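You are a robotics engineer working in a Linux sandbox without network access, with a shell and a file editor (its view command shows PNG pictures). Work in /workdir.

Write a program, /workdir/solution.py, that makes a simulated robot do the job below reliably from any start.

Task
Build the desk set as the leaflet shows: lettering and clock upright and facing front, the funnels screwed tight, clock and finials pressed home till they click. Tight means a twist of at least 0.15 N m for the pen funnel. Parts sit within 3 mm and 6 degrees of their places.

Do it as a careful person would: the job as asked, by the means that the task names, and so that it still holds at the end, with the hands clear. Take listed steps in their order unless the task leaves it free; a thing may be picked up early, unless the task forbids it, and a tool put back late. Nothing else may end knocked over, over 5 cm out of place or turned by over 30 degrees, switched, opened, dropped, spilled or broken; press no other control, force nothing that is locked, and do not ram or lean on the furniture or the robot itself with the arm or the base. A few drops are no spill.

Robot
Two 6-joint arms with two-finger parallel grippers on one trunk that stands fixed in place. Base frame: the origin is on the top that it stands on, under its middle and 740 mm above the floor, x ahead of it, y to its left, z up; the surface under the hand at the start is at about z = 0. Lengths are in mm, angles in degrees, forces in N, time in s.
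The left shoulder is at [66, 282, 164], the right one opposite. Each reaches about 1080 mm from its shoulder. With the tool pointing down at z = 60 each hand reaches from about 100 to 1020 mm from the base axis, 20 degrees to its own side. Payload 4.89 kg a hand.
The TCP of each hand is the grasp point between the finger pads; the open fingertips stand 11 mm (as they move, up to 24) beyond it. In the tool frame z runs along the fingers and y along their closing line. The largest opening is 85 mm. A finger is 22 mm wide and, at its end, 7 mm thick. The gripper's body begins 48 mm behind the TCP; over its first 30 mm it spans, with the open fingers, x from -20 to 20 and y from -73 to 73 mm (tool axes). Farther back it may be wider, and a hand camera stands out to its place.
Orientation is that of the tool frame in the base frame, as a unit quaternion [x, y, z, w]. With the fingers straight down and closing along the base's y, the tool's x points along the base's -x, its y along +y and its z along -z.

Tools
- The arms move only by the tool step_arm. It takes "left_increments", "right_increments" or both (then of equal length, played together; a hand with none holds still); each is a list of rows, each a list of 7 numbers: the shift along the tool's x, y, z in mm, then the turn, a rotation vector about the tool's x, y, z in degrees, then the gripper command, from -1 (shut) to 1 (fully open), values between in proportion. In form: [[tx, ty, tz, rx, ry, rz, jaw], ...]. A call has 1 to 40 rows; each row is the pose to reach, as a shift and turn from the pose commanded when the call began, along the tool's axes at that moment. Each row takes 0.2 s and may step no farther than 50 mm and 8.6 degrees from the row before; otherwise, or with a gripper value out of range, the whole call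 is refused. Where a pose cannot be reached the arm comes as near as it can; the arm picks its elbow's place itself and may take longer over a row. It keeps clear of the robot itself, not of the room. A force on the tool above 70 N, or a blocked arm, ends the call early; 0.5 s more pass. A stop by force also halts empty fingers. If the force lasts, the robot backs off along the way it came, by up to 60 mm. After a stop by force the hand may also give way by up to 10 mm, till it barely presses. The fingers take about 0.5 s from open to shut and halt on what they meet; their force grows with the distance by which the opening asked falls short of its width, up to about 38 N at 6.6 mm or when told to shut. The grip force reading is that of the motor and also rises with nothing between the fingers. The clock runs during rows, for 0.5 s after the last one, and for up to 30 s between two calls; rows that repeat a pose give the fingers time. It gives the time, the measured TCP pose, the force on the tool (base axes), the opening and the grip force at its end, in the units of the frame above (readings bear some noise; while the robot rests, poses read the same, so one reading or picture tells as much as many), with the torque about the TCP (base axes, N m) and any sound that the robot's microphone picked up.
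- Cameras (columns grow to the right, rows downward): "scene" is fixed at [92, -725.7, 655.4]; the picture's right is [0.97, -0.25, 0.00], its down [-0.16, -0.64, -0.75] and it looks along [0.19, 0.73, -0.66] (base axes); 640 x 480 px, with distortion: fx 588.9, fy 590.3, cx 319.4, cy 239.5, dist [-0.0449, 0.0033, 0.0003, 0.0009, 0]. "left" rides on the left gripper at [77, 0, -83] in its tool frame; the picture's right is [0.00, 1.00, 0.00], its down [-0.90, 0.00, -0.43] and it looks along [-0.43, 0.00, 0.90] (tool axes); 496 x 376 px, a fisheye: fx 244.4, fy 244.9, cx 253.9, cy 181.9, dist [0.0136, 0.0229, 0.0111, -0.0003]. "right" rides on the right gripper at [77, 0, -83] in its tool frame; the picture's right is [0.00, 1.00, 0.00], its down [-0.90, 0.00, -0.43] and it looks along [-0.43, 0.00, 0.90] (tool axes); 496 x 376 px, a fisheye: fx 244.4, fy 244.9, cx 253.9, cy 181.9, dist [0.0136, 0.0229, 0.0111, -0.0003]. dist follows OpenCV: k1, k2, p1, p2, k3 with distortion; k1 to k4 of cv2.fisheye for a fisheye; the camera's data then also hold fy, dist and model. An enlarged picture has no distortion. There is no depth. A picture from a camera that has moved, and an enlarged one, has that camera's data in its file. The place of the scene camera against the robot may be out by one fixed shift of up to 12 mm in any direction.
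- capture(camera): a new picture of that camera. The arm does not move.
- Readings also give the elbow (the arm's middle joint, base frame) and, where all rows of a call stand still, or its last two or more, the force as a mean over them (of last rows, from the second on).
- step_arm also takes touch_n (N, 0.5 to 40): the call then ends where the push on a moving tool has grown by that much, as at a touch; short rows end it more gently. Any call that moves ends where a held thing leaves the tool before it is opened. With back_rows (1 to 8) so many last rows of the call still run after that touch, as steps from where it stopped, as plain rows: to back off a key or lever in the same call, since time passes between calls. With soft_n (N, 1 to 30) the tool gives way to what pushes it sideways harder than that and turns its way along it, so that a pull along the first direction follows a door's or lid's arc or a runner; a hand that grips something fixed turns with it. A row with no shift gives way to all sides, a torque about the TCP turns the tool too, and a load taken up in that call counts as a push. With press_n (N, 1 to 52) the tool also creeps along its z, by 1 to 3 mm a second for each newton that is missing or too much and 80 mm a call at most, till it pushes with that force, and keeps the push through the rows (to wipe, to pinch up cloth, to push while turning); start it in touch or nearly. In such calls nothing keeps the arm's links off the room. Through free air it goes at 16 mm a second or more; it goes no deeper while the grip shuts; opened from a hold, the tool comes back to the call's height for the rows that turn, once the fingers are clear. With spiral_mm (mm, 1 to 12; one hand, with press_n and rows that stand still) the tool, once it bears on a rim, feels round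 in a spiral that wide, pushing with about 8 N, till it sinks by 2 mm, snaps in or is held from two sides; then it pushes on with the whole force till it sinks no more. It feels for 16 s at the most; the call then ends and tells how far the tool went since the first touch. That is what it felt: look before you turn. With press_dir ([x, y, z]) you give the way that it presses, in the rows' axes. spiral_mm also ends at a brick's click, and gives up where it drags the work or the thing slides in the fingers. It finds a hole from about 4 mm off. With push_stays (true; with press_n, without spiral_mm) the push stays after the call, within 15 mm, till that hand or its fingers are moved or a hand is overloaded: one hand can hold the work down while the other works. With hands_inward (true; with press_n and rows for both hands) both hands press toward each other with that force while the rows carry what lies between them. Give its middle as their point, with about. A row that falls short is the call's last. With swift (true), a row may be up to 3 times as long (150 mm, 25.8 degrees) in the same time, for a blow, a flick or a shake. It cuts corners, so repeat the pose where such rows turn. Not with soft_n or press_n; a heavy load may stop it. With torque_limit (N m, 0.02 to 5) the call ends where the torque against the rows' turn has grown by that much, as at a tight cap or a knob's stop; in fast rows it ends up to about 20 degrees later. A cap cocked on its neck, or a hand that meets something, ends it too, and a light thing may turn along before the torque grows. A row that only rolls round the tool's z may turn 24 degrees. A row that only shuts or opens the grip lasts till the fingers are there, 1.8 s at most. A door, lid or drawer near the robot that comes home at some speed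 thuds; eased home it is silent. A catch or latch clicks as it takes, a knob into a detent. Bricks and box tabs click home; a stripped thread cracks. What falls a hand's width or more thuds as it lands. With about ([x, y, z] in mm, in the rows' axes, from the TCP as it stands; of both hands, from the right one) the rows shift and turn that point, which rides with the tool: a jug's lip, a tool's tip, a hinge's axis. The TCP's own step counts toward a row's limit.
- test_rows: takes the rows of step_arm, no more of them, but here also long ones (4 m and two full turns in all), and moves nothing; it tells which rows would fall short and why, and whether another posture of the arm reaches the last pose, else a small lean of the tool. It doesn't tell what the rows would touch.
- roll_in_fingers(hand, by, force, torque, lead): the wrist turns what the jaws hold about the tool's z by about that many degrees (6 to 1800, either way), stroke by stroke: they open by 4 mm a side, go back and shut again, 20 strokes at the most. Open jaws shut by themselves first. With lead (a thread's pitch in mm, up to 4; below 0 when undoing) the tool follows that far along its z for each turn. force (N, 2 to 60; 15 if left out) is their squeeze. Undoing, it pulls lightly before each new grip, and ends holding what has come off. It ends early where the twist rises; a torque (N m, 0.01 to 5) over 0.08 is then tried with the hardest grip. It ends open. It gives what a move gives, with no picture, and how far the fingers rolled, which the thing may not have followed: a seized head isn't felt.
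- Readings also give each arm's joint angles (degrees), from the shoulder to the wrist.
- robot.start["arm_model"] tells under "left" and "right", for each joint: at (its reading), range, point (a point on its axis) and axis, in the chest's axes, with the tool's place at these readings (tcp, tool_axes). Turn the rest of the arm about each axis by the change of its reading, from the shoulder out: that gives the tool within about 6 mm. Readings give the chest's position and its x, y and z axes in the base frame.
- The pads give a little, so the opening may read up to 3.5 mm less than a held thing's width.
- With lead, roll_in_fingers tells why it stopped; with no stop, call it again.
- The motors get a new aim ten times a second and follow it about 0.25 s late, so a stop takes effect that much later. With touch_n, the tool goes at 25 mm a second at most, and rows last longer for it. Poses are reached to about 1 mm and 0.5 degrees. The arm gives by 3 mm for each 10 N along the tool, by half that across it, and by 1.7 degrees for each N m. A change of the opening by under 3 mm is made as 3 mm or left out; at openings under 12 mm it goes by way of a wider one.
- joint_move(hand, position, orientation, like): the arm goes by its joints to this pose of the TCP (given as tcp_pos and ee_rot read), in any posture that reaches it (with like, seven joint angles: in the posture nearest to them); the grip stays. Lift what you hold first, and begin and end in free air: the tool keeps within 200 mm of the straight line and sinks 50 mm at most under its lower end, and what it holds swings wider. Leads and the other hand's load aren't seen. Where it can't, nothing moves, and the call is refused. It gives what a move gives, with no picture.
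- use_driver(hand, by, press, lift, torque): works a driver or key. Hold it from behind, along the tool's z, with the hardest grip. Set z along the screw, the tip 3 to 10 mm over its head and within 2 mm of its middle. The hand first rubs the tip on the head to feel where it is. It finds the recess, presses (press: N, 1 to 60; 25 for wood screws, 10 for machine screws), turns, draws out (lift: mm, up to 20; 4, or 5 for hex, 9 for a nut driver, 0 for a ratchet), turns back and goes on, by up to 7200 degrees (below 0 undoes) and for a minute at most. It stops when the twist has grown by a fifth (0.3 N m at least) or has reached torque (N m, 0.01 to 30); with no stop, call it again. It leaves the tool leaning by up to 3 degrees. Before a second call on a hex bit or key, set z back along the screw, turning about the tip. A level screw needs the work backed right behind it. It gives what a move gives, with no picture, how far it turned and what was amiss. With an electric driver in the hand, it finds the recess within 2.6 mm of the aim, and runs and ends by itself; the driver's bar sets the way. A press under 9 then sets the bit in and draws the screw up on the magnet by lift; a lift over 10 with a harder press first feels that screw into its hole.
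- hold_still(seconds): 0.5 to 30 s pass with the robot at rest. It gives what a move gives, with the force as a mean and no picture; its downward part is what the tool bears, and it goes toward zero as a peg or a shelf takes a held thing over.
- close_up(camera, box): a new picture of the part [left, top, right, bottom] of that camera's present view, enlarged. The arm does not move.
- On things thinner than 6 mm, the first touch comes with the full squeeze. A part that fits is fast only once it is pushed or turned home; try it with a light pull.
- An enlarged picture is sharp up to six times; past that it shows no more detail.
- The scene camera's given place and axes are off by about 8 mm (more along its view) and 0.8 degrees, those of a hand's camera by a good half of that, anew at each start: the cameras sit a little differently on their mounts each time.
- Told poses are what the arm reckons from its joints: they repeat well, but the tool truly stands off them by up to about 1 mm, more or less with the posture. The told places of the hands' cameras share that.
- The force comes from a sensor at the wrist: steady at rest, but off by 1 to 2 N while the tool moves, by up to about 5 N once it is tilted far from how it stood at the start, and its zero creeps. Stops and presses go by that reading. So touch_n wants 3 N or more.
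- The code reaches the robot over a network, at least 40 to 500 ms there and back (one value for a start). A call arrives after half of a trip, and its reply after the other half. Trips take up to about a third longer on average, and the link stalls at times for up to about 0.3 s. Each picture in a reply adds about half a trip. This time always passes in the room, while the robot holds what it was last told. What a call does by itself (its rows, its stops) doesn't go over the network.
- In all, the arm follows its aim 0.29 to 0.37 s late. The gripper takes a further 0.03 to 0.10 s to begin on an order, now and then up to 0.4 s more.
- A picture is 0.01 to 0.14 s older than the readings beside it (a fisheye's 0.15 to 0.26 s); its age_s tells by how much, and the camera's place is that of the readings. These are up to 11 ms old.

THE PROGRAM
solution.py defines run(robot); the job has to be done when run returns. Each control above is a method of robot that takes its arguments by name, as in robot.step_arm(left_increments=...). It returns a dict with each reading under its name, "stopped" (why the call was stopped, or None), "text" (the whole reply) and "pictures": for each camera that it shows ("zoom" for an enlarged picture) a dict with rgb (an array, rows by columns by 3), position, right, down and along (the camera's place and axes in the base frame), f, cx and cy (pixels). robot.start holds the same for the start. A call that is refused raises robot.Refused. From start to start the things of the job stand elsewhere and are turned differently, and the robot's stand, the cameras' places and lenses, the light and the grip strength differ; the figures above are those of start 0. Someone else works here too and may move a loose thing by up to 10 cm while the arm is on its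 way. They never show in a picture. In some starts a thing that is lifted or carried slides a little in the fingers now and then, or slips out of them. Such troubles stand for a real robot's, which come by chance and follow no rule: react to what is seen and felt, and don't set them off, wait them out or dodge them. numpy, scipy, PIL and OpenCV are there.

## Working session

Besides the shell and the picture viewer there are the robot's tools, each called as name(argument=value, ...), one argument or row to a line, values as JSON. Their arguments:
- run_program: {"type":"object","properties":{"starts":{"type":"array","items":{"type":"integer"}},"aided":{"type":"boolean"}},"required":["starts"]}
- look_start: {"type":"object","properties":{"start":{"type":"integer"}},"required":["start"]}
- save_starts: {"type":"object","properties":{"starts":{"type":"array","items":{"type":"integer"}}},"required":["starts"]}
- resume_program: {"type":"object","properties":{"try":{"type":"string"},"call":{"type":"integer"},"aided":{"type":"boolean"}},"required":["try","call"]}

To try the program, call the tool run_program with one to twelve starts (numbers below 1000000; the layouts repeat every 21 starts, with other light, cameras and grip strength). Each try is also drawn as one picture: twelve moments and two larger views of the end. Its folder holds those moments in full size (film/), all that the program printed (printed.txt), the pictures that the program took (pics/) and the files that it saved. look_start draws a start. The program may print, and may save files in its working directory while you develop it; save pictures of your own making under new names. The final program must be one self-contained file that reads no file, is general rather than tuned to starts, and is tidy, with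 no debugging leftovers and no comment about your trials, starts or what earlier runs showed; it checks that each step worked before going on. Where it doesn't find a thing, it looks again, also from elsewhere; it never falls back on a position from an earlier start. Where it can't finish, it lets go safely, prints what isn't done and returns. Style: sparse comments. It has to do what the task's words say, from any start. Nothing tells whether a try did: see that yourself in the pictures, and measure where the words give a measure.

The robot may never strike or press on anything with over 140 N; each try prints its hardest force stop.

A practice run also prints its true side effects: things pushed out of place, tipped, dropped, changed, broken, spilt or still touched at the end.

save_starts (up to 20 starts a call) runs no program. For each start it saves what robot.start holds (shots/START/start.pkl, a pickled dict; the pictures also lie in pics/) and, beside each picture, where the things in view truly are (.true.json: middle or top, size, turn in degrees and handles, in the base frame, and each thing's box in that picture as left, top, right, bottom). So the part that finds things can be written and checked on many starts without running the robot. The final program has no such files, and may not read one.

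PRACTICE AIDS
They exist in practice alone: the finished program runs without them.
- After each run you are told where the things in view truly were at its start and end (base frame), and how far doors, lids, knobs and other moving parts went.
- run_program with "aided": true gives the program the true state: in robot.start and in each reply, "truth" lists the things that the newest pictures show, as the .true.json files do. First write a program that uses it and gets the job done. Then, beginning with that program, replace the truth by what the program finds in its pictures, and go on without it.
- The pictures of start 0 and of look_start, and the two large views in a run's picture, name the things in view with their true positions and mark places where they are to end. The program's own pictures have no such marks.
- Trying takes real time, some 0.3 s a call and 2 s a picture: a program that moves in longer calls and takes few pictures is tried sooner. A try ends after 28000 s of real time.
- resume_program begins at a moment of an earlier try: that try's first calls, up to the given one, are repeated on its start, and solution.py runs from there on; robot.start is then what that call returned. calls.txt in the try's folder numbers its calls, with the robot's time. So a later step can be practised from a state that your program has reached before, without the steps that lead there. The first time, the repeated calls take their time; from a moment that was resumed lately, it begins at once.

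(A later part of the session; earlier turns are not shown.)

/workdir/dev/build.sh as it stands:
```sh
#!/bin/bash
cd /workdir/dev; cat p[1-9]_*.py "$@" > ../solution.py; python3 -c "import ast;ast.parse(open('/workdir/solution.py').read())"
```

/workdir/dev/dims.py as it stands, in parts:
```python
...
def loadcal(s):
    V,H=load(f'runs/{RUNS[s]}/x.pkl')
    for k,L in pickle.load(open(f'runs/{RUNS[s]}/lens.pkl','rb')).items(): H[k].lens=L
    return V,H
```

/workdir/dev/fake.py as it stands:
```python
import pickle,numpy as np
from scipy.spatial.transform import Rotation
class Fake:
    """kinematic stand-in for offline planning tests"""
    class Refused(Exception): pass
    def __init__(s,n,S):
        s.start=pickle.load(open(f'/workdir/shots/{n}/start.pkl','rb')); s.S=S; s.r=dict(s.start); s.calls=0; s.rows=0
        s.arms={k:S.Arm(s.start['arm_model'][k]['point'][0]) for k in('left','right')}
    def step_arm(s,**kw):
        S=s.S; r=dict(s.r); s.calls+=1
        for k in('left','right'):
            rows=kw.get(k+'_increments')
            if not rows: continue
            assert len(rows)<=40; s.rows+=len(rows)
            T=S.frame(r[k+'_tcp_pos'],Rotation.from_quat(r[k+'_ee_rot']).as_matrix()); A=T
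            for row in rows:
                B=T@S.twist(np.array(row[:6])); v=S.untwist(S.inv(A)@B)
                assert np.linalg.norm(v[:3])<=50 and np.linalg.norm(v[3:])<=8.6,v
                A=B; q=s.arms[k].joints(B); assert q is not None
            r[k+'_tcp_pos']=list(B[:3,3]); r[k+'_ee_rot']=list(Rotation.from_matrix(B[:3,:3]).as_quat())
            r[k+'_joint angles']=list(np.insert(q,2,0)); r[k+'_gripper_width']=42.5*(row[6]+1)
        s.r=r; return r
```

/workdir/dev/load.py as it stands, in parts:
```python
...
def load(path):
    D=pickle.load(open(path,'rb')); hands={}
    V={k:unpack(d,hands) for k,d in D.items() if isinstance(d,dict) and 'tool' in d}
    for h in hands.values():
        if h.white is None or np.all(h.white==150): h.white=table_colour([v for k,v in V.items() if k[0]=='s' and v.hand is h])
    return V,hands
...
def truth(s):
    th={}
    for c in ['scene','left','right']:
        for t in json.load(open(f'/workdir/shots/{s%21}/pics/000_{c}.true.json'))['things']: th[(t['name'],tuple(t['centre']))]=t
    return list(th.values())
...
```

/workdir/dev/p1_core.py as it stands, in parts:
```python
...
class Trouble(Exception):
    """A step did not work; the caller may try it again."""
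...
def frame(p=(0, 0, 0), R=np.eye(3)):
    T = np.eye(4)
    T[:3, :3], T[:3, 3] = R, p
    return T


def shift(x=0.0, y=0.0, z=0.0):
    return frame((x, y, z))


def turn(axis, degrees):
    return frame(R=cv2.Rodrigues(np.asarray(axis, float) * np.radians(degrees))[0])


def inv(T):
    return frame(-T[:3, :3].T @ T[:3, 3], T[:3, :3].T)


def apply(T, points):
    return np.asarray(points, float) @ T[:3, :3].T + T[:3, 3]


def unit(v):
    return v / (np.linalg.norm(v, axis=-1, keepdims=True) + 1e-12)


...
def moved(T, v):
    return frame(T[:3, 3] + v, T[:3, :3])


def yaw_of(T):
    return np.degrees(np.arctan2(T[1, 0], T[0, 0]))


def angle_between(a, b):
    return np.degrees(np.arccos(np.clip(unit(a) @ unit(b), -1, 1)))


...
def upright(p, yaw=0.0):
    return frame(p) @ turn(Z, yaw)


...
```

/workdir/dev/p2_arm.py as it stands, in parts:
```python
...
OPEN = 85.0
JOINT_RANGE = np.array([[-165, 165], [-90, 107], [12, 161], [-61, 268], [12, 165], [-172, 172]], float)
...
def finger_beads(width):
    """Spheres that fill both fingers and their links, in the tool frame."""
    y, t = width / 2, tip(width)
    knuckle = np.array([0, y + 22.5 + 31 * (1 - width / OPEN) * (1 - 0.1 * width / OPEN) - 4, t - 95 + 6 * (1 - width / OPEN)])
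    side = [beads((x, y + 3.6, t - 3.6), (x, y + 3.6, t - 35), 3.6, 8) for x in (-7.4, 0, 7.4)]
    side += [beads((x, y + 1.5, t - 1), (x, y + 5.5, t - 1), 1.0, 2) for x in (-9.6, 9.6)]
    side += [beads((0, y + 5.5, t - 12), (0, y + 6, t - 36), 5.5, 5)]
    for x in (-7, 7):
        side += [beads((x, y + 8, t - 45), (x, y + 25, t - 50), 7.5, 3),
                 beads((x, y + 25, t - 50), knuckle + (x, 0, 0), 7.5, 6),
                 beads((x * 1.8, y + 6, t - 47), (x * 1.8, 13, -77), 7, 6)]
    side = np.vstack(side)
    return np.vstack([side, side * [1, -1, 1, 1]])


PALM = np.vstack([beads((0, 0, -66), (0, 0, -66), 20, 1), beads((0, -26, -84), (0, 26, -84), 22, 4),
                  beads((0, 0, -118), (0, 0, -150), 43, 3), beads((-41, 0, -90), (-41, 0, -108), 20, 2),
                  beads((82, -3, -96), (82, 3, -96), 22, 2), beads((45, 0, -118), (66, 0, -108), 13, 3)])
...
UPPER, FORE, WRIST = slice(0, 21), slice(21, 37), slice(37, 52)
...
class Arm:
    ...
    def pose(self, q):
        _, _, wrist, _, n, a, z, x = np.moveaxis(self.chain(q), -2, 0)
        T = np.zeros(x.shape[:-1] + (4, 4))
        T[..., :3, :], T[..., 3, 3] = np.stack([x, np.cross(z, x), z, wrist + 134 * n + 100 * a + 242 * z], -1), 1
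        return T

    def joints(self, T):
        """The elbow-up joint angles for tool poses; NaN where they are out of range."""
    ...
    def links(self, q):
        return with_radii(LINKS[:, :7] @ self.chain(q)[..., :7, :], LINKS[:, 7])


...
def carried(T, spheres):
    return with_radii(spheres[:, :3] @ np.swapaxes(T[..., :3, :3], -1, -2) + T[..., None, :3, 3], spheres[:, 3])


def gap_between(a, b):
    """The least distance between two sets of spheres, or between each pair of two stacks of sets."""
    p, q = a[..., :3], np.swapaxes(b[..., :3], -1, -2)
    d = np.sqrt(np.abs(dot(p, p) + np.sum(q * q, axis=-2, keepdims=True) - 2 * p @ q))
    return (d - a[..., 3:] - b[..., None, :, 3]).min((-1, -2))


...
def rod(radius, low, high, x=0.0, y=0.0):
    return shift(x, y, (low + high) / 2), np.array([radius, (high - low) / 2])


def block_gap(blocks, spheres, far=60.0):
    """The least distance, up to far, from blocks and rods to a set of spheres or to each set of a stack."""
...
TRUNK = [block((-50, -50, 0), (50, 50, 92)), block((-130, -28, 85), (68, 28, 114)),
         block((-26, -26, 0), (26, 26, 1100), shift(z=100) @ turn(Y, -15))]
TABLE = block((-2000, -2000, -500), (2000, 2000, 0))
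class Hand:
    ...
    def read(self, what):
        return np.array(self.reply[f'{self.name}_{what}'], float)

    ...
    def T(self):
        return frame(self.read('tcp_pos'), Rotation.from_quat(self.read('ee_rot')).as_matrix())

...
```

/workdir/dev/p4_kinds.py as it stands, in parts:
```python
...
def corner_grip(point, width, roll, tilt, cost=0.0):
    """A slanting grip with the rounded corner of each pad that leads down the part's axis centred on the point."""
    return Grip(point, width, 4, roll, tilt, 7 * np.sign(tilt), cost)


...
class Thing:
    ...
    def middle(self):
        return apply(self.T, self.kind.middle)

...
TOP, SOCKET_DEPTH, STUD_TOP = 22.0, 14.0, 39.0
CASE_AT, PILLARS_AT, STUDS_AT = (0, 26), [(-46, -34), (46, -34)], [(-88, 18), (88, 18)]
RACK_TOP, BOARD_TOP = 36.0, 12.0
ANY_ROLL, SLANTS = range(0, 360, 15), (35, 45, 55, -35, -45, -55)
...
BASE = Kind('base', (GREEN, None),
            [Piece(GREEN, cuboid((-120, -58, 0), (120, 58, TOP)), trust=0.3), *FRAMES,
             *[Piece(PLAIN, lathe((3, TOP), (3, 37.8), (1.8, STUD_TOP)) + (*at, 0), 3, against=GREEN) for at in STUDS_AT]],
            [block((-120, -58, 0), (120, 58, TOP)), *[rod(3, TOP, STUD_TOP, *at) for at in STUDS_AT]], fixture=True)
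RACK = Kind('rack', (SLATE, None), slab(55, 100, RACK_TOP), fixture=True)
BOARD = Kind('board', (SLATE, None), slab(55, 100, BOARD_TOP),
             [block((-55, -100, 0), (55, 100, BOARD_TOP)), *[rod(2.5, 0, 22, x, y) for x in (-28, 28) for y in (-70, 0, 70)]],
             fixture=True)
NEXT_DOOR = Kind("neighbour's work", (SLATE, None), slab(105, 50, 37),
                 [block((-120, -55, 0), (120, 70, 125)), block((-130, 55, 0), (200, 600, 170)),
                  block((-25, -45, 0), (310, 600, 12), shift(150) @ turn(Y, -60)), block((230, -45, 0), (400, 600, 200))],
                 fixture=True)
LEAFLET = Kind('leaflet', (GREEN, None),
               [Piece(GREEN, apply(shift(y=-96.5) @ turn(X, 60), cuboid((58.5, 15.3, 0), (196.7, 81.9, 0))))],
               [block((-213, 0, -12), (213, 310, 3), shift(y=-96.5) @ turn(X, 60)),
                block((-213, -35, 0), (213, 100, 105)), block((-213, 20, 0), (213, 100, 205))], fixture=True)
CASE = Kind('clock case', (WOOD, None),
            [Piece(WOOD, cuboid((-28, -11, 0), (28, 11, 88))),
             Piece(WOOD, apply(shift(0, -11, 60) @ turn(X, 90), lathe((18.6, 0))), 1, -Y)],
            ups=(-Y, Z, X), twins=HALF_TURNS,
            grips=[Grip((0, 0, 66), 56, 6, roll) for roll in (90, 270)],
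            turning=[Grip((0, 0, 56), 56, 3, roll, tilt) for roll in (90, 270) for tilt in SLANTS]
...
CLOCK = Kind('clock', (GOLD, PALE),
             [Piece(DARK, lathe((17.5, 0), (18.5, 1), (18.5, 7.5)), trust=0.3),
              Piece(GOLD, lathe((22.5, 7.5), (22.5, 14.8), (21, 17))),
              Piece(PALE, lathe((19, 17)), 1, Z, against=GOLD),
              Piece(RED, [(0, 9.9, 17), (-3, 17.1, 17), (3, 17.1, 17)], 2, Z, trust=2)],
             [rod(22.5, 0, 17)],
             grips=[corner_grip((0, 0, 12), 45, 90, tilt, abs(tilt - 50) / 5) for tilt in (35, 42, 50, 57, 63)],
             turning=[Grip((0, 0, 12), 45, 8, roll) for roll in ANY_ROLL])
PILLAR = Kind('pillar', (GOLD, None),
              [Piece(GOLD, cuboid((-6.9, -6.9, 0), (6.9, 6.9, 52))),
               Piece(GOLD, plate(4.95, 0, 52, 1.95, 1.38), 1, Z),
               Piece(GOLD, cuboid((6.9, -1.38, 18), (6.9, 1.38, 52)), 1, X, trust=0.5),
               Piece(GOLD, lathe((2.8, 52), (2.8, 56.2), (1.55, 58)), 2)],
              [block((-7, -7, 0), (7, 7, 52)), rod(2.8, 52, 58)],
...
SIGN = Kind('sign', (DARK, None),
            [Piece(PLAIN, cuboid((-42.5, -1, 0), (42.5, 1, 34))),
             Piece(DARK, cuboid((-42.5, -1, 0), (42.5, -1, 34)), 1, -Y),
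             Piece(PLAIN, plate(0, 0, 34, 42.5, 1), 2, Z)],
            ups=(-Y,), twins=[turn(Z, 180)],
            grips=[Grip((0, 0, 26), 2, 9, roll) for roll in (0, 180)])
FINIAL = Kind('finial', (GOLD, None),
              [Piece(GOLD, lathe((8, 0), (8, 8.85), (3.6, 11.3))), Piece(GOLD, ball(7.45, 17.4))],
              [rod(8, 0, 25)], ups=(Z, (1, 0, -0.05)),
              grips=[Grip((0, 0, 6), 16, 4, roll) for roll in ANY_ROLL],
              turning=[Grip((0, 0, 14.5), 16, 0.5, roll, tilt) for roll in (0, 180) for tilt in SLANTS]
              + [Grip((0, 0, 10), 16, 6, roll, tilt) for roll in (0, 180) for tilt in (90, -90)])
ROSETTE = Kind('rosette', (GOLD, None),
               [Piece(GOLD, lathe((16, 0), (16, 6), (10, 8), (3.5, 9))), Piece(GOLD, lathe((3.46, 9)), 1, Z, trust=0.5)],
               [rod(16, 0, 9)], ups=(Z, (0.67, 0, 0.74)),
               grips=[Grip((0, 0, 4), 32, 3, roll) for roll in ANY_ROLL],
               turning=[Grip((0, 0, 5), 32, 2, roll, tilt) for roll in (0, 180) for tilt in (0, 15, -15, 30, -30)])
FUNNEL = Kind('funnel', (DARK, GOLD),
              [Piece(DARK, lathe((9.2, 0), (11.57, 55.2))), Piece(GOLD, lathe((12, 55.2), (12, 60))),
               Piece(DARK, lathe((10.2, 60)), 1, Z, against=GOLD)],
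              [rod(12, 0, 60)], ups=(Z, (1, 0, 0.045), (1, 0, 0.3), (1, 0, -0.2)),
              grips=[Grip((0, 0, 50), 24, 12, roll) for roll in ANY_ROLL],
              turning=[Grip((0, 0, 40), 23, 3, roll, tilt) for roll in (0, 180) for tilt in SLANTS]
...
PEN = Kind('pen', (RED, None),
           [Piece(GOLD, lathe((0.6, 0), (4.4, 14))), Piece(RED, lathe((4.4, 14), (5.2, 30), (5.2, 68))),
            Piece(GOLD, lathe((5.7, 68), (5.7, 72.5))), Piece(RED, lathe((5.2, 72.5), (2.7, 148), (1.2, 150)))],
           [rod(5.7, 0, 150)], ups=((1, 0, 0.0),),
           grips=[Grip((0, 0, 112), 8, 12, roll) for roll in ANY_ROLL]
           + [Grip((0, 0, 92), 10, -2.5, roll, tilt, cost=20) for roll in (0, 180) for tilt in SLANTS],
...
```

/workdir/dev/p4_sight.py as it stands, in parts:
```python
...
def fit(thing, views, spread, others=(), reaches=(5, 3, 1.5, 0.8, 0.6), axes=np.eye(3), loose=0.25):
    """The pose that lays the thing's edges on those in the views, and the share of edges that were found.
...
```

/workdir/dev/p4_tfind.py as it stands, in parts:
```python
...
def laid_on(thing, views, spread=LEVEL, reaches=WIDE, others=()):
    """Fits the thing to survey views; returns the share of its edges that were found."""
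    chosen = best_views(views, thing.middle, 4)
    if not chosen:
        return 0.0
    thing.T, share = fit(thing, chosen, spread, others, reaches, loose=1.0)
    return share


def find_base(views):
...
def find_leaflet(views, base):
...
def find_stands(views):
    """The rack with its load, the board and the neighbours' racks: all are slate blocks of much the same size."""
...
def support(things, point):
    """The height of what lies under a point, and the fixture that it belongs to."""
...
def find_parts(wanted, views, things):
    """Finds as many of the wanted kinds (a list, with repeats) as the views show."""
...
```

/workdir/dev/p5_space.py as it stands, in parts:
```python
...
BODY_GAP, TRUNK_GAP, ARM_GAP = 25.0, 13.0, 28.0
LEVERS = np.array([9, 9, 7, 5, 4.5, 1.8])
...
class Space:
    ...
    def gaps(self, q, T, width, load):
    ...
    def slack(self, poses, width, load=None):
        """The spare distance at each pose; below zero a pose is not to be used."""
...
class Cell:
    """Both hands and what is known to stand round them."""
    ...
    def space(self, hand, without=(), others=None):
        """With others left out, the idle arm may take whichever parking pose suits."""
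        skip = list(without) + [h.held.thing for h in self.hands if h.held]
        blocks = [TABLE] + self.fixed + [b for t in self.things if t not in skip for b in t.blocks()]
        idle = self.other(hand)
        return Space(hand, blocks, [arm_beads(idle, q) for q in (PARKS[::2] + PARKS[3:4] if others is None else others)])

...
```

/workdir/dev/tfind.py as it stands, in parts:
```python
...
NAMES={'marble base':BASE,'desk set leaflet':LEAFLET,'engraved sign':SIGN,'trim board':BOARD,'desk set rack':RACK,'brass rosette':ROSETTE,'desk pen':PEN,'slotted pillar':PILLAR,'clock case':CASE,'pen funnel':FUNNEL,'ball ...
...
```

```bash
cd /workdir
cat > dev/p6_plan.py <<'E'


# ---------------------------------------------------------------- choosing hands and grips

class Place:
    """Where a part belongs on the base, on which earlier parts it rests, and how deep it goes in along its way."""

    def __init__(self, kind, pose, depth, hosts=(), way=-Z, sunk=TOP):
        self.kind, self.pose, self.depth, self.hosts, self.way, self.sunk = kind, pose, depth, hosts, way, sunk
        self.thing, self.done = None, False

    def goal(self, base):
        """The part's pose as its hosts stand now."""
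        if len(self.hosts) == 2:
            a, b = (apply(host.thing.T, (5, 0, 52)) for host in self.hosts)
            return upright((a + b) / 2 - self.depth * Z, np.degrees(np.arctan2(*(b - a)[1::-1])))
        if self.hosts:
            host = self.hosts[0]
            mouth = apply(inv(host.pose), self.pose[:3, 3] - self.depth * self.way)
            if self.kind.round and self.way[2]:
                return moved(base.T @ self.pose, apply(host.thing.T, mouth) - apply(base.T @ host.pose, mouth))
            return host.thing.T @ inv(host.pose) @ self.pose
        return base.T @ self.pose


def places():
    """The leaflet's steps, in their order."""
    foot = TOP - SOCKET_DEPTH
    case = Place(CASE, shift(*CASE_AT, foot), SOCKET_DEPTH)
    clock = Place(CLOCK, case.pose @ shift(0, -3.5, 60) @ turn(X, 90), 7.5, [case], Y)
    pillars = [Place(PILLAR, upright((*at, foot), 180 * (at[0] > 0)), SOCKET_DEPTH) for at in PILLARS_AT]
    sign = Place(SIGN, shift(0, PILLARS_AT[0][1], foot + 18), 34, pillars)
    finials = [Place(FINIAL, pillar.pose @ shift(z=52), 6, [pillar]) for pillar in pillars]
    rosettes = [Place(ROSETTE, shift(*at, TOP), STUD_TOP - TOP) for at in STUDS_AT]
    funnels = [Place(FUNNEL, shift(*at, TOP + 9), STUD_TOP - TOP - 9) for at in STUDS_AT]
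    pens = [Place(PEN, funnel.pose @ shift(z=12), 48, [funnel], sunk=TOP + 69) for funnel in funnels]
    return [case, clock, *pillars, sign, *finials, *rosettes, *funnels, *pens]


class Load:
    def __init__(self, thing, pose, width):
        self.thing, self.pose, self.width = thing, pose, width

    def beads(self):
        return carried(self.pose, self.thing.kind.beads)


class Move:
    """One carry: to the part's place (spun about its own axis), or else to a resting pose on the table."""

    def __init__(self, hand, grip, spare, spin=np.eye(4), rest=None):
        self.hand, self.grip, self.spare, self.spin, self.rest = hand, grip, spare, spin, rest


SPARES, RELEASE, STANDOFF = (16, 9), 9, 30


def shifted(poses, offsets):
    """Each pose with each of the offsets added to its position."""
    poses = np.repeat(poses[:, None], len(offsets), 1)
    poses[..., :3, 3] += offsets
    return poses


def effort(space, tools, width, spare, out):
    """How awkward it is to take or leave a part at each tool pose; infinite where it can't be done."""
    cost = np.full(len(tools), np.inf)
    some = np.flatnonzero(space.slack(tools, width + spare) > 0)
    if len(some):
        backs = space.slack(tools[some, None] @ np.array([shift(z=-d) for d in (12, 30, 60)]), min(width + spare, OPEN))
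        lifts = space.slack(shifted(tools[some], np.outer((0, 0.5, 1), out)), width)
        q = space.arm.joints(tools[some])
        limit = np.minimum(q - JOINT_RANGE[:, 0], JOINT_RANGE[:, 1] - q).min(1)
        strain = np.maximum(0, 14 - backs[:, 1:].min(1)) + np.maximum(0, 20 - limit) / 2
        cost[some] = np.where(np.minimum(backs.min(1), lifts.min(1)) > 0, strain, np.inf)
    return cost


def way_out(thing):
    """The lift that frees a part from where it stands."""
    if thing.sunk > thing.T[2, 3]:
        return thing.T[:3, 2] * (thing.sunk - thing.T[2, 3] + STANDOFF)
    return Z * (STANDOFF + 10)


def takes(space, thing, grips):
    """The grips by which a hand can take the thing, as (cost, grip, spare opening)."""
    best = {}
    for width, (k, spare) in itertools.product({g.width for g in grips}, enumerate(SPARES)):
        some = [g for g in grips if g.width == width and g not in best and (thing.T @ g.tool)[2, 2] < -0.3]
        if some:
            costs = effort(space, thing.T @ np.array([g.tool for g in some]), width, spare, way_out(thing))
            best.update({g: (cost + g.cost + 6 * k, g, spare) for cost, g in zip(costs, some) if cost < np.inf})
    return list(best.values())


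def fittings(space, place, base):
    """For each grip with which a hand can fit the part: the costs and the spins about the part's axis."""
    goal, out = place.goal(base), -base.T[:3, :3] @ place.way * (place.depth + STANDOFF)
    spins = np.array([turn(Z, a) for a in ANY_ROLL] if place.kind.round and place.way[2] else [np.eye(4)])
    found, alike = {}, {}
    for grip in place.kind.grips:
        roll = turn(Z, yaw_of(grip.tool @ turn(Z, 90))) if len(spins) > 1 else np.eye(4)
        key = np.round(inv(roll) @ grip.tool, 2).tobytes().replace(np.float64(-0.0).tobytes(), np.float64(0).tobytes())
        if key not in alike:
            alike[key] = effort(space, goal @ spins @ inv(roll) @ grip.tool, grip.width, RELEASE, out)
        if alike[key].min() < np.inf:
            found[grip] = alike[key], spins @ inv(roll)
    return found


def free_spots(cell, thing):
    """Bare places on the table, the roomiest near the thing first."""
    spots = np.array([(x, y, 20.0, 0) for x in range(130, 520, 26) for y in range(-420, 421, 26)])
    blocks = TRUNK + [b for t in cell.things if t is not thing for b in t.blocks()] + [rod(110, 0, 200, *h.arm.foot[:2] * h.arm.mirror[:2]) for h in cell.hands]
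    room = block_gap(blocks, spots[:, None], 90.0) - thing.kind.radius / 2
    order = np.argsort(0.12 * np.linalg.norm(spots[:, :2] - thing.middle[:2], axis=1) - room)
    chosen = []
    for spot in spots[order][room[order] > 22, :3] * [1, 1, 0]:
        if all(np.linalg.norm(spot - other) > 45 for other in chosen):
            chosen.append(spot)
    return chosen[:14]


def plan(cell, thing, place, shunned=()):
    """The next carry that brings the thing to its place or nearer to that."""
    kind = thing.kind
    spaces = {hand: cell.space(hand, [thing]) for hand in cell.hands}
    fits = {hand: fittings(space, place, cell.base) for hand, space in spaces.items()}

    def swing(hand, A, B):
        return np.linalg.norm((hand.arm.joints(A) - hand.arm.joints(B)) * LEVERS, axis=-1) / 150

    def direct(part):
        moves = []
        for hand in cell.hands:
            for cost, grip, spare in takes(spaces[hand], part, list(fits[hand])):
                costs, spins = fits[hand][grip]
                costs = costs + np.nan_to_num(swing(hand, part.T @ grip.tool, place.goal(cell.base) @ spins @ grip.tool))
                cost += 40 * shunned.count((hand, grip)) + np.linalg.norm(part.middle - hand.arm.foot * hand.arm.mirror) / 200
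                moves.append((cost + costs.min(), Move(hand, grip, spare, spins[costs.argmin()])))
        return min(moves, key=lambda m: m[0], default=(np.inf, None))

    def turnable(part):
        slanting = [g for g in kind.turning + kind.grips if 0.5 < -g.tool[2, 2] < 0.9]
        return min([cost for hand in cell.hands for cost, _, _ in takes(spaces[hand], part, slanting)], default=np.inf), None

    cost, move = direct(thing)
    if cost < 45:
        return move
    best = cost, move
    holds = [(hand, *take) for hand in cell.hands for take in takes(spaces[hand], thing, kind.turning + kind.grips[::2])]
    ready = [rest for rest in kind.rests if rest[2, 2] > 0.999] or kind.rests
    lying = [rest for rest in kind.rests if abs(rest[2, 2]) < 0.1][:1]
    for rests, onward in (ready, direct), (lying, turnable):
        for spot in free_spots(cell, thing) if rests else ():
            poses = np.array([upright(spot, yaw) @ rests[0] for yaw in range(0, 360, 20)])
            ways = []
            for hand, cost, grip, spare in holds:
                if (poses[0] @ grip.tool)[2, 2] < -0.3:
                    costs = effort(spaces[hand], poses @ grip.tool, grip.width, RELEASE, STANDOFF * Z)
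                    costs += cost + 40 * shunned.count((hand, grip)) + np.nan_to_num(swing(hand, thing.T @ grip.tool, poses @ grip.tool))
                    ways += [(c, k, Move(hand, grip, spare, rest=poses[k])) for k, c in enumerate(costs) if c < np.inf]
            after = {}
            for cost, k, move in sorted(ways, key=lambda w: w[0]):
                if k not in after and len(after) < (2 if kind.round and kind is not CLOCK and onward is direct else 9):
                    after[k] = onward(Thing(kind, poses[k]))[0]
                    best = min(best, (cost + after[k], move), key=lambda b: b[0])
            if best[0] < 35:
                break
        if best[1]:
            return best[1]
    raise Trouble(f'there is no way to take the {kind.name} to its place')
E
cat > dev/tplan.py <<'E'
from tfind import *
from fake import Fake
def world(n):
    c=Cell(Fake(n,S)); c.fixed=[]; tr=truth(n)
    for x in tr:
        k=NAMES.get(x['name']); p=np.array(x['centre'],float); yaw=x['yaw']
        if k in (None,RACK,BOARD): continue
        if k is CASE: T=upright(p*[1,1,0],yaw)@turn(Z,0)@k.rests[0]
        elif k is LEAFLET: T=upright(p*[1,1,0],yaw)
        elif x['tilt']>20: T=frame(p)@turn(Z,yaw+180)@turn(Y,-x['tilt'])@frame(-k.middle)
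        else: T=upright(p,yaw)@frame(-k.middle)
        t=Thing(k,T,RACK_TOP if k in(PEN,PILLAR,SIGN) else -50); c.things.append(t)
        if k is BASE: c.base=t; t.T[2,3]=0
        if k is SIGN: c.things.append(Thing(RACK,upright(p*[1,1,0],yaw)))
    up=[x for x in tr if x['name'] in('ball finial','pen funnel') and x['tilt']==0]
    if up:
        x=up[0]; cands=[upright(np.array(x['centre'])*[1,1,0],x['yaw'])@shift(s*28,70 if x['name']=='ball finial' else -70) for s in(1,-1)]
        oth=np.mean([y['centre'] for y in tr if y['name'] in('ball finial','pen funnel')],0)
        c.things.append(Thing(BOARD,min(cands,key=lambda T:np.linalg.norm(T[:2,3]-oth[:2]))))
    if not any(t.kind is LEAFLET for t in c.things): c.things.append(Thing(LEAFLET,upright((590,-80,0),-90)))
    b=[x for x in tr if x['name']=='barrel']
    if b: c.things.append(Thing(NEXT_DOOR,shift(310,b[0]['centre'][1]-10)@np.diag([1,-1,1,1])))
    return c
if __name__=='__main__':
  for n in map(int,sys.argv[1:]) if sys.argv[1:] else range(20):
    c=world(n); o=[]; t0=time.time()
    for pl in places():
        loose=[t for t in c.things if t.kind is pl.kind and t.seat is None]
        if not loose:
            o.append(pl.kind.name+' absent'); pl.thing=Thing(pl.kind,c.base.T@pl.pose,seat=1); c.things.append(pl.thing); continue
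        t=loose[0]; s=pl.kind.name[-4:]+':'
        for k in range(4):
            try: m=plan(c,t,pl)
            except Trouble as e: s+='FAIL'; break
            s+=m.hand.name[0].upper()+'%d'%round(angle_between(-m.grip.tool[:3,2],Z))+('n' if m.spare<16 else '')
            if m.rest is None: break
            t.T=m.rest; t.sunk=-50; s+='>'
        t.T=pl.goal(c.base); t.seat=1; pl.thing=t; o.append(s)
    print(n,'%.0fs'%(time.time()-t0),' '.join(o),flush=True)
E
dev/build.sh; ./py dev/tplan.py
```

```text
0 37s case:L45>R0 lock:FAIL llar:R0 llar:R0 sign:L0 nial:L0 nial:L0 ette:L0 ette:L0 nnel:R55>L0 nnel:L0 pen:L0 pen:L0
1 5s case:R55>R0 lock:FAIL llar:R0 llar:R0 sign:R0 nial:L0 nial:FAIL ette:R0 ette:L0 nnel:R0 nnel:FAIL pen:L0 pen:L0
2 31s case:R55>L0 lock:FAIL llar:R0 llar:L0 sign:L0 nial:FAIL nial:L0 ette:L0 ette:L0 nnel:R0 nnel:L0 pen:L0 pen:L0
3 32s case:R90>R55>R0 lock:FAIL llar:R0 llar:R0 sign:R0 nial:FAIL nial:L0 ette:L0 ette:L0 nnel:L0 nnel:R0 pen:L0 pen:L0
4 29s case:R55>R0 lock:FAIL llar:R0 llar:R0 sign:R0 nial:L0 nial:L0 ette:R0 rosette absent nnel:R0 nnel:L45>L0 pen:L0 pen:L0
5 15s case:L55>L0 lock:FAIL llar:R0 llar:L0 sign:R0 nial:L0 nial:FAIL ette:R0 ette:L15>L0 nnel:L0 nnel:L0 pen:L0 pen:L0
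6 12s case:L45>L0 lock:FAIL llar:R0 llar:R0 sign:L0 nial:L55>L0 nial:L0 ette:L0 ette:R0 nnel:R0 nnel:R0 pen:L0 pen:L0
7 31s case:R55>R0 lock:FAIL llar:R0 llar:L0 sign:R0 nial:L0 nial:FAIL ette:L0 ette:FAIL nnel:R0 nnel:L0 pen:L0 pen:L0
8 31s case:R55>R0 lock:FAIL llar:R0 llar:L0 sign:L0 nial:L0 nial:L90>L55>R0 ette:FAIL ette:L0 nnel:L0 nnel:R0 pen:L0 pen:L0
9 27s case:R45>R0 lock:FAIL llar:R0 llar:R0 sign:R0 nial:L0 nial:L0 ette:R0 ette:L0 nnel:R0 nnel:R45>L0 pen:L0 pen:L0
10 28s case:L45>R0 lock:FAIL llar:R0 llar:L0 sign:L0 nial:L55>L0 nial:L0 ette:R0 ette:L0 nnel:R0 nnel:L0 pen:L0 pen:L0
11 27s case:R45>R0 lock:FAIL llar:R0 llar:L0 sign:R0 nial:L0 nial:L0 ette:L0 ette:L0 nnel:FAIL nnel:L0 pen:L0 pen:L0
12 26s case:L45>L0 lock:FAIL llar:R0 llar:R0 sign:R0 nial:L0 nial:L90>L55>L0 ette:L0 ette:L0 nnel:FAIL nnel:L0 pen:L0 pen:L0
13 7s case:L55>L0 clock absent llar:R0 llar:R0 sign:L0 nial:L0 nial:L90>L55>L55>L55> ette:L0 ette:L0 nnel:R45>R0 nnel:FAIL pen:L0 pen:L0
14 30s case:L55>L0 lock:FAIL llar:L0 llar:L0 sign:L0 nial:L0 nial:L90>R55>L0 ette:FAIL ette:L0 nnel:FAIL nnel:R0 pen:L0 pen:L0
15 16s case:L55>R0 lock:FAIL llar:R0 llar:R0 sign:R0 nial:L0 nial:L0 ette:L0 ette:R0 nnel:R0 nnel:L55n>R0 pen:L0 pen:L0
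16 19s case:L90>R45>R0 lock:FAIL llar:R0 llar:R0 sign:R0 nial:R0 nial:L90>L55>R0 ette:R0 ette:R0 nnel:R0 nnel:R45>R0 pen:L0 pen:L0
17 5s case:L90>L55>R0 lock:FAIL llar:R0 llar:L0 sign:L0 nial:FAIL nial:L90>L55>L0 ette:R0 ette:L0 nnel:R0 nnel:R0 pen:L0 pen:L0
18 24s case:R55>L0 lock:FAIL llar:L0 llar:L0 sign:L0 nial:L0 nial:L0 ette:L0 ette:R0 nnel:L0 nnel:R0 pen:L0 pen:L0
19 29s case:L55>R0 lock:FAIL llar:L0 llar:L0 sign:L0 nial:L0 nial:FAIL ette:R0 ette:R0 nnel:L0 nnel:L0 pen:L0 pen:L0
```

```bash
cd /workdir && cat > /tmp/a.py <<'E'
from tplan import *
for n in (3,0,1,14):
    c=world(n); P=places()
    case=[t for t in c.things if t.kind is CASE][0]; case.T=P[0].goal(c.base); P[0].thing=case
    clock=[t for t in c.things if t.kind is CLOCK][0]
    for h in c.hands:
        sp=c.space(h,[clock])
        for nm,T0 in(('put',P[1].goal(c.base)),('take',clock.T)):
            T=np.array([T0@g.tool for g in CLOCK.grips]); q=h.arm.joints(T); q=np.nan_to_num(q)
            print(n,h.name,nm,np.isnan(h.arm.joints(T)[:,0])*1,*sp.gaps(q,T,45,None))
E
./py /tmp/a.py
```

```text
3 left put [0 0 0 0 0] [-0.85 -0.87 -0.82 -0.71 -0.58] [47. 47. 47. 47. 47.]
3 left take [1 1 1 1 1] [7.15 7.13 7.18 7.29 5.2 ] [47. 47. 47. 47. 47.]
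3 right put [0 0 0 0 0] [-0.85 -0.87 -0.82 -0.71 -0.58] [47. 47. 47. 47. 47.]
3 right take [0 0 0 0 0] [7.15 7.13 7.18 7.29 5.2 ] [33.67 25.7  15.21  7.12  1.24]
0 left put [0 0 0 0 0] [-0.85 -0.87 -0.82 -0.71 -0.58] [47. 47. 47. 47. 47.]
0 left take [0 0 0 0 0] [  7.15   5.07  -6.61 -17.2  -21.43] [34.47 26.26 17.45  9.68  3.55]
0 right put [0 0 0 0 0] [-0.85 -0.87 -0.82 -0.71 -0.58] [ 1.41 15.74 39.17 47.   47.  ]
0 right take [0 0 0 0 0] [  7.15   5.07 -10.78 -34.27 -36.15] [47.   47.   47.   47.   46.94]
1 left put [0 0 0 0 0] [-0.85 -0.87 -0.82 -0.71 -0.58] [-12.77   6.76  30.53  40.66  47.  ]
1 left take [0 0 0 0 0] [  7.15   7.13   7.18  -2.21 -12.79] [22.99 30.89 35.93 37.35 38.48]
1 right put [0 0 0 0 0] [-0.85 -0.87 -0.82 -0.71 -0.58] [-4.02 22.29 33.62 41.62 47.  ]
1 right take [0 0 0 0 0] [  7.15   7.13   7.18  -2.21 -12.79] [22.99 30.89 35.93 37.35 38.48]
14 left put [0 0 0 0 0] [-0.85 -0.87 -0.82 -0.71 -0.58] [-47.09 -50.84 -54.62 -35.81 -15.59]
14 left take [0 0 0 0 0] [7.15 7.13 7.18 7.29 5.2 ] [47. 47. 47. 47. 47.]
14 right put [0 0 0 0 0] [-0.85 -0.87 -0.82 -0.71 -0.58] [-2.74 -3.9   0.38  7.85 16.11]
14 right take [0 0 0 0 0] [7.15 7.13 7.18 7.29 5.2 ] [47. 47. 47. 47. 47.]
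```

```bash
cd /workdir && python3 - <<'E'
p='dev/p2_arm.py'; s=open(p).read()
s=s.replace("beads((x, y + 1.5, t - 1), (x, y + 5.5, t - 1), 1.0, 2) for x in (-9.6, 9.6)]","beads((x, y + 1, t - 1.4), (x, y + 4, t - 1.4), 1.0, 2) for x in (-8.6, 8.6)]")
open(p,'w').write(s)
p='dev/p4_kinds.py'; s=open(p).read()
s=s.replace("grips=[corner_grip((0, 0, 12), 45, 90, tilt, abs(tilt - 50) / 5) for tilt in (35, 42, 50, 57, 63)],","grips=[corner_grip((0, 0, 12.4), 45, 90, tilt, abs(tilt - 50) / 5) for tilt in (35, 42, 50, 57, 63)],")
open(p,'w').write(s)
E
cat > dev/tplan2.py <<'E'
from tplan import *
import os
def seen(s):
    f=f'/tmp/seen{s}.pkl'
    if not os.path.exists(f):
        V,H=loadcal(s); views=[v for k,v in V.items() if k[0]=='s']
        base=find_base(views); base.T[2,3]=0; things=[base,find_leaflet(views,base)]+find_stands(views)
        things+=find_parts([CASE,CLOCK]+[FINIAL,ROSETTE,FUNNEL]*2,views,things)
        pickle.dump([(t.kind.name,t.T,t.sunk) for t in things],open(f,'wb'))
    K={k.name:k for k in vars(S).values() if isinstance(k,Kind)}
    c=Cell(Fake(s,S)); c.fixed=[]; c.things=[Thing(K[n],T,sunk) for n,T,sunk in pickle.load(open(f,'rb'))]; c.base=c.things[0]
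    tr=truth(s)
    for t in c.things:
        if t.kind is CLOCK:
            x=[x for x in tr if x['name']=='clock insert']; t.T=upright(t.T[:3,3],x[0]['yaw'] if x else 0)
        if t.kind is CASE: t.T=upright(t.middle*[1,1,0],[x for x in tr if x['name']=='clock case'][0]['yaw'])@CASE.rests[0]
        elif not t.kind.fixture: S.settle(t,c.things)
    return c
def simulate(c,n):
    o=[]; t0=time.time()
    for pl in places():
        loose=[t for t in c.things if t.kind is pl.kind and t.seat!=1]
        if not loose:
            o.append(pl.kind.name+' absent'); pl.thing=Thing(pl.kind,c.base.T@pl.pose,seat=1); c.things.append(pl.thing); continue
        t=loose[0]; s=pl.kind.name[-4:]+':'
        for k in range(4):
            try: m=plan(c,t,pl)
            except Trouble as e: s+='FAIL'; break
            s+=m.hand.name[0].upper()+'%d'%round(angle_between(-m.grip.tool[:3,2],Z))+('n' if m.spare<16 else '')
            if m.rest is None: break
            t.T=m.rest; t.sunk=-50; s+='>'
        t.T=pl.goal(c.base); t.seat=1; pl.thing=t; o.append(s)
    print(n,'%.0fs'%(time.time()-t0),' '.join(o),flush=True)
if __name__=='__main__':
    for s in map(int,sys.argv[1:]) if sys.argv[1:] else RUNS: simulate(seen(s),s)
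E
cat >> dev/p4_tfind.py <<'E'


def settle(thing, things):
    """Sets a pose that is nearly a plain rest exactly so; of a lying round thing it turns the x axis upward."""
    kind, middle = thing.kind, thing.middle
    R = thing.T[:3, :3]
    if kind.round and abs(R[2, 2]) < 0.95:
        y = unit(np.cross(R[:, 2], Z))
        R = np.c_[np.cross(y, R[:, 2]), y, R[:, 2]]
    thing.T = frame(middle - R @ kind.middle, R)
    level = support(things, middle)[0]
    for rest, twin in itertools.product(kind.rests[:3 if kind is CASE else 2 - (kind is ROSETTE)], kind.twins):
        up = R @ (rest @ twin)[2, :3]
        height = level + apply(rest, kind.middle)[2]
        if angle_between(up, Z) < 5 and abs(middle[2] - height) < 2.5:
            R = turn(unit(np.cross(up, Z)), angle_between(up, Z))[:3, :3] @ R
            thing.T = frame(np.r_[middle[:2], height] - R @ kind.middle, R)
            return True
    return False
E
dev/build.sh; ./py dev/tplan2.py; ./py - <<'E'
from tplan2 import *
for n in range(20):
    c=world(n); P=places()
    case=[t for t in c.things if t.kind is CASE][0]; case.T=P[0].goal(c.base); P[0].thing=case
    clock=[t for t in c.things if t.kind is CLOCK]
    print(n,[[round(float(f[0][0])) if (f:=fittings(c.space(h,clock),P[1],c.base).get(g)) else '-' for g in CLOCK.grips] for h in c.hands])
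E
```

```text
3 4s case:R90>R55>L0 lock:R42 llar:R0 llar:R0 sign:R0 nial:L35>L0 nial:FAIL ette:L0 ette:FAIL nnel:L0 nnel:R0 pen:L0 pen:L0
13 5s case:L55>L0 lock:R35>R63 llar:R0 llar:R0 sign:R0 nial:L0 nial:FAIL ette:L0 ette:L0 nnel:FAIL nnel:FAIL pen:L0 pen:L0
8 5s case:R55>R0 lock:L0>L50 llar:R0 llar:L0 sign:L0 nial:FAIL nial:L0 ette:FAIL ette:L0 nnel:L0 nnel:R0 pen:L0 pen:L0
5 14s case:L55>L0 lock:FAIL llar:R0 llar:L0 sign:R0 nial:L35>R0 nial:FAIL ette:R0 ette:L15>L0 nnel:L0 nnel:L0 pen:L0 pen:L0
12 6s case:L45>L0 lock:L0>L50 llar:R0 llar:R0 sign:R0 nial:FAIL nial:L35>L0 ette:L0 ette:L15>L0 nnel:L0 nnel:FAIL pen:L0 pen:L0
7 3s case:R55>R0 lock:R35 llar:R0 llar:L0 sign:R0 nial:L0 nial:FAIL ette:L0 ette:FAIL nnel:R0 nnel:L0 pen:L0 pen:L0
17 5s case:L90>R55>R0 lock:FAIL llar:R0 llar:L0 sign:L0 nial:L90>L45>L0 nial:FAIL ette:R0 ette:L0 nnel:R0 nnel:R0 pen:L0 pen:L0
16 21s case:L90>L45>R0 lock:FAIL llar:R0 llar:R0 sign:R0 nial:L35>R0 nial:FAIL ette:R0 ette:R0 nnel:R0 nnel:L45>R0 pen:L0 pen:L0
0 [[6, 5, 3, 2, 0], ['-', '-', 6, 4, 2]]
1 [['-', '-', 1, 0, 0], ['-', '-', 1, 0, 0]]
2 [['-', '-', 0, 0, 0], ['-', '-', 0, 0, 0]]
3 [[1, 0, 0, 0, 0], [1, 0, 0, 0, 0]]
4 [[4, 4, 3, 1, 0], ['-', '-', 0, 0, 0]]
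5 [['-', '-', '-', '-', '-'], ['-', '-', '-', '-', 2]]
6 [['-', '-', 1, 0, 0], ['-', '-', 1, 0, 0]]
7 [['-', '-', '-', '-', 0], [17, 12, 4, 4, 3]]
8 [[2, 0, 0, 0, 0], [4, 1, 0, 0, 0]]
9 [['-', '-', 0, 0, 0], ['-', 8, 0, 0, 0]]
10 [['-', '-', '-', '-', '-'], ['-', '-', '-', '-', '-']]
11 [['-', '-', '-', '-', '-'], ['-', '-', '-', 4, 3]]
12 [['-', '-', 0, 0, 0], ['-', '-', 5, 3, 2]]
13 [['-', '-', '-', '-', 0], ['-', '-', '-', '-', 0]]
14 [['-', '-', '-', '-', '-'], ['-', '-', 11, 8, 7]]
15 [[0, 0, 0, 0, 0], [6, 4, 3, 1, 0]]
16 [['-', '-', '-', '-', '-'], ['-', '-', '-', '-', '-']]
17 [['-', '-', '-', 0, 0], [7, 7, 6, 5, 4]]
18 [['-', '-', 9, 9, 8], ['-', '-', '-', '-', '-']]
19 [['-', 9, 8, 8, 7], ['-', '-', '-', '-', '-']]
```

```bash
cd /workdir && python3 - <<'E'
p='dev/p4_kinds.py'; s=open(p).read()
s=s.replace("grips=[corner_grip((0, 0, 12.4), 45, 90, tilt, abs(tilt - 50) / 5) for tilt in (35, 42, 50, 57, 63)],",
"""grips=[corner_grip((0, 0, 12.4), 45, 90 + roll, tilt, abs(tilt - 50) / 5 + abs(roll) / 4)
                    for roll in (0, 25, -25, 50, -50) for tilt in (35, 42, 50, 57, 63)],""")
open(p,'w').write(s)
p='dev/p4_tfind.py'; s=open(p).read()
s=s.replace('''    thing.T, share = fit(thing, chosen, spread, others, reaches, loose=1.0)
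''','''    thing.T, share = fit(thing, chosen, spread, others, reaches, loose=1.0)
    if thing.kind.fixture:
        thing.T = upright(thing.T[:3, 3] * [1, 1, 0], yaw_of(thing.T))
''')
open(p,'w').write(s)
E
rm /tmp/seen*; dev/build.sh; ./py dev/tplan2.py; ./py - <<'E'
from tplan2 import *
for n in (5,10,11,13,14,16):
    c=world(n); P=places()
    case=[t for t in c.things if t.kind is CASE][0]; case.T=P[0].goal(c.base); P[0].thing=case
    clock=[t for t in c.things if t.kind is CLOCK]
    for h in c.hands:
        F=fittings(c.space(h,clock),P[1],c.base)
        print(n,h.name,' '.join(str(round(float(F[g][0][0]))) if g in F else '-' for g in CLOCK.grips))
E
```

```text
3 6s case:R90>R55>L0 lock:R42 llar:R0 llar:R0 sign:R0 nial:L0 nial:FAIL ette:L0 ette:FAIL nnel:L0 nnel:R0 pen:L0 pen:L0
13 5s case:L55>L0 lock:R50 llar:R0 llar:R0 sign:L0 nial:L0 nial:FAIL ette:L0 ette:L0 nnel:FAIL nnel:L55>R0 pen:L0 pen:L0
8 4s case:L55>R0 lock:R50 llar:R0 llar:L0 sign:L0 nial:FAIL nial:L0 ette:FAIL ette:L0 nnel:L0 nnel:R0 pen:L0 pen:L0
5 8s case:L55>L0 lock:R0>L63 llar:R0 llar:L0 sign:R0 nial:L0 nial:FAIL ette:R0 ette:L15>L0 nnel:L0 nnel:L0 pen:L0 pen:L0
12 8s case:L45>L0 lock:L0>L50 llar:R0 llar:R0 sign:R0 nial:L90>L55>L55>L55> nial:L0 ette:L0 ette:L0 nnel:L0 nnel:FAIL pen:L0 pen:L0
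7 4s case:R55>R0 lock:R35 llar:R0 llar:L0 sign:R0 nial:L0 nial:L90>L45>R0 ette:L0 ette:FAIL nnel:R0 nnel:L0 pen:L0 pen:L0
17 7s case:L90>R55>R0 lock:FAIL llar:R0 llar:L0 sign:L0 nial:L90>L45>L0 nial:FAIL ette:R0 ette:L0 nnel:R0 nnel:R0 pen:L0 pen:L0
16 29s case:L90>L45>L0 lock:FAIL llar:R0 llar:R0 sign:R0 nial:R0 nial:L55>R0 ette:R0 ette:R0 nnel:R0 nnel:L55>R0 pen:L0 pen:L0
5 left - - - - - - - - - - - - - - 0 - - - - - - - 0 0 6
5 right - - - - 2 - - - - - - - - - - - - - - - - - - - -
10 left - - - - - - - - - - - - - - - - - - - - - - - - 0
10 right - - - - - - - - - - - - - - - - - - - - - - - - -
11 left - - - - - - - - - - - - - - - - - - - - - 0 0 0 8
11 right - - - 4 3 - - - - - - - - - - - - - - - - - - - -
13 left - - - - 0 - - - - - - - 0 0 0 - - - - - - 0 0 0 0
13 right - - - - 0 - - - - - - - 10 8 6 - - - - - - - - - -
14 left - - - - - - - - - - 0 0 0 0 0 - - - - - - - - - -
14 right - - 11 8 7 - - - - - - - - - - - - - - - - - - - -
16 left - - - - - - - - - - - - - - - - - - - - - - - - -
16 right - - - - - - - - - - - - - - 3 - - - - - - - - - -
```

```bash
cd /workdir && cat > dev/why.py <<'E'
from tplan2 import *
def why(c,h,T,w,skip):
    q=h.arm.joints(T)
    if np.isnan(q[0]):
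        keep=S.JOINT_RANGE.copy(); S.JOINT_RANGE[:]=[[-999,999]]*6; q=h.arm.joints(T); S.JOINT_RANGE[:]=keep
        return 'range '+' '.join(f'q{i+1}={q[i]:.0f}' for i in range(6) if not keep[i,0]<=q[i]<=keep[i,1])
    L=h.arm.links(q); G={'fing':(carried(T,finger_beads(w)),.4),'palm':(carried(T,PALM),6),'link':(L[15:],6)}
    o=[(block_gap(b,s)-m,g+'/'+n) for n,b in [('table',[TABLE])]+[(t.kind.name[:6],t.blocks()) for t in c.things if t not in skip] for g,(s,m) in G.items()]
    grip=np.vstack([G['palm'][0],G['fing'][0][G['fing'][0][:,3]>5]])
    o+=[(block_gap(TRUNK,grip)-TRUNK_GAP,'grip/trunk'),(block_gap(TRUNK,L[6:])-TRUNK_GAP,'link/trunk'),(gap_between(np.vstack([grip,L[WRIST]]),L[UPPER])-BODY_GAP,'/upper'),(gap_between(grip,L[FORE])-BODY_GAP,'/fore')]
    o+=[(max(gap_between(np.vstack([grip,L[6:]]),x) for x in c.space(h).others)-ARM_GAP,'/otherarm')]
    return ' '.join(f'{n}{g:.1f}' for g,n in sorted(o)[:2] if g<0) or 'ok'
def whytake(c,t,grips,spare=9):
    print('==',t.kind.name,t.middle.round(1),'axis',t.T[:3,2].round(2))
    for g in grips:
        T=t.T@g.tool
        if T[2,2]<-.3: print('  tilt %.0f cam%s'%(angle_between(-T[:3,2],Z),'up' if T[2,0]>0 else 'dn'),*['| '+why(c,h,T,g.width+spare,[t]) for h in c.hands])
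E
./py - <<'E'
from why import *
for n in (10,16):
    c=world(n); P=places()
    case=[t for t in c.things if t.kind is CASE][0]; case.T=P[0].goal(c.base); P[0].thing=case
    clock=[t for t in c.things if t.kind is CLOCK][0]; clock.T=P[1].goal(c.base)
    whytake(c,clock,CLOCK.grips[2::5]+CLOCK.grips[4::5])
c=seen(3); 
for t in c.things:
    if t.kind is FINIAL and abs(t.T[2,2])<.5: whytake(c,t,FINIAL.turning)
    if t.kind is ROSETTE: whytake(c,t,ROSETTE.grips[:1])
c=seen(8); 
for t in c.things:
    if t.kind is FINIAL and abs(t.T[2,2])<.5: whytake(c,t,FINIAL.turning)
    if t.kind is ROSETTE and t.T[2,2]<.9: whytake(c,t,ROSETTE.turning)
E
```

```text
== clock [230.9 -59.9  68. ] axis [-0.99  0.14  0.  ]
  tilt 40 camdn | grip/trunk-13.7 link/trunk-13.4 | grip/trunk-13.7
  tilt 46 camdn | grip/trunk-14.6 | grip/trunk-14.6
  tilt 46 camdn | link/trunk-26.6 grip/trunk-7.1 | grip/trunk-7.1
  tilt 61 camdn | grip/trunk-13.1 | grip/trunk-13.1
  tilt 61 camdn | ok | /upper-22.5
  tilt 27 camdn | grip/trunk-0.2 | grip/trunk-0.2
  tilt 36 camdn | grip/trunk-0.8 | grip/trunk-0.8
  tilt 36 camdn | ok | ok
  tilt 55 camdn | ok | ok
  tilt 55 camdn | ok | range q3=166
== clock [152.9 159.3  68. ] axis [-0.42  0.91  0.  ]
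  tilt 40 camdn | range q1=nan q2=nan q3=nan q4=nan q5=nan q6=nan | ok
  tilt 46 camdn | range q1=nan q2=nan q3=nan q4=nan q5=nan q6=nan | /otherarm-1.0
  tilt 46 camdn | range q1=nan q2=nan q3=nan q4=nan q5=nan q6=nan | ok
  tilt 61 camdn | range q3=164 | ok
  tilt 61 camdn | range q3=169 | ok
  tilt 27 camdn | range q1=nan q2=nan q3=nan q4=nan q5=nan q6=nan | ok
  tilt 36 camdn | /upper-63.1 | ok
  tilt 36 camdn | range q3=170 | ok
  tilt 55 camdn | /upper-45.2 | ok
  tilt 55 camdn | range q3=164 | link/trunk-5.4
== rosette [ 446.7 -120.6    4.5] axis [0. 0. 1.]
  tilt 0 camup | ok | ok
== rosette [ 264.6 -368.4    4.5] axis [0. 0. 1.]
  tilt 0 camup | fing/neighb-9.3 palm/neighb-1.2 | range q3=164
== finial [ 258.4 -211.7   17.9] axis [-0.31  0.95  0.09]
  tilt 50 camdn | palm/base-4.9 fing/board-4.1 | palm/base-4.9 fing/board-4.1
  tilt 40 camdn | fing/board-4.0 | fing/board-4.0
  tilt 30 camdn | fing/board-3.9 | fing/board-3.9
  tilt 50 camup | fing/board-4.1 | fing/board-4.1 /fore-2.4
  tilt 40 camup | fing/board-4.0 | fing/board-4.0
  tilt 30 camup | fing/board-3.9 | fing/board-3.9
  tilt 5 camup | fing/board-2.0 | fing/board-2.0
  tilt 5 camdn | fing/board-2.0 | fing/board-2.0
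== rosette [ 380.1 -362.5   12.6] axis [ 0.14 -0.65  0.75]
  tilt 41 camdn | range q3=0 | palm/neighb-52.6 link/neighb-32.0
  tilt 26 camdn | range q3=0 | palm/neighb-53.3 link/neighb-1.2
  tilt 56 camdn | range q3=0 | palm/neighb-72.8 link/neighb-66.2
  tilt 11 camdn | palm/neighb-31.8 | palm/neighb-31.8
  tilt 71 camdn | range q3=0 q6=175 | link/neighb-109.0 palm/neighb-72.2
  tilt 41 camup | range q3=0 | palm/neighb-44.5 link/neighb-32.0
  tilt 56 camup | range q3=0 | palm/neighb-72.8 link/neighb-66.2
  tilt 26 camup | range q3=0 | palm/neighb-20.1 link/neighb-1.2
  tilt 71 camup | range q3=0 | link/neighb-109.0 palm/neighb-72.2
  tilt 11 camup | ok | ok
== finial [ 283.9 -363.4   19.8] axis [-0.55  0.84 -0.05]
  tilt 58 camdn | link/base-17.1 palm/table-13.9 | range q3=162
  tilt 48 camdn | fing/board-2.4 | range q3=164
  tilt 38 camdn | fing/board-2.1 | range q3=166
  tilt 58 camup | range q6=-174 | range q3=162
  tilt 48 camup | range q6=-173 | range q3=164
  tilt 38 camup | range q6=-172 | range q3=166
  tilt 3 camdn | fing/board-2.6 | /upper-15.5 fing/board-2.6
  tilt 3 camup | range q6=-172 | /upper-15.5 fing/board-2.6
```

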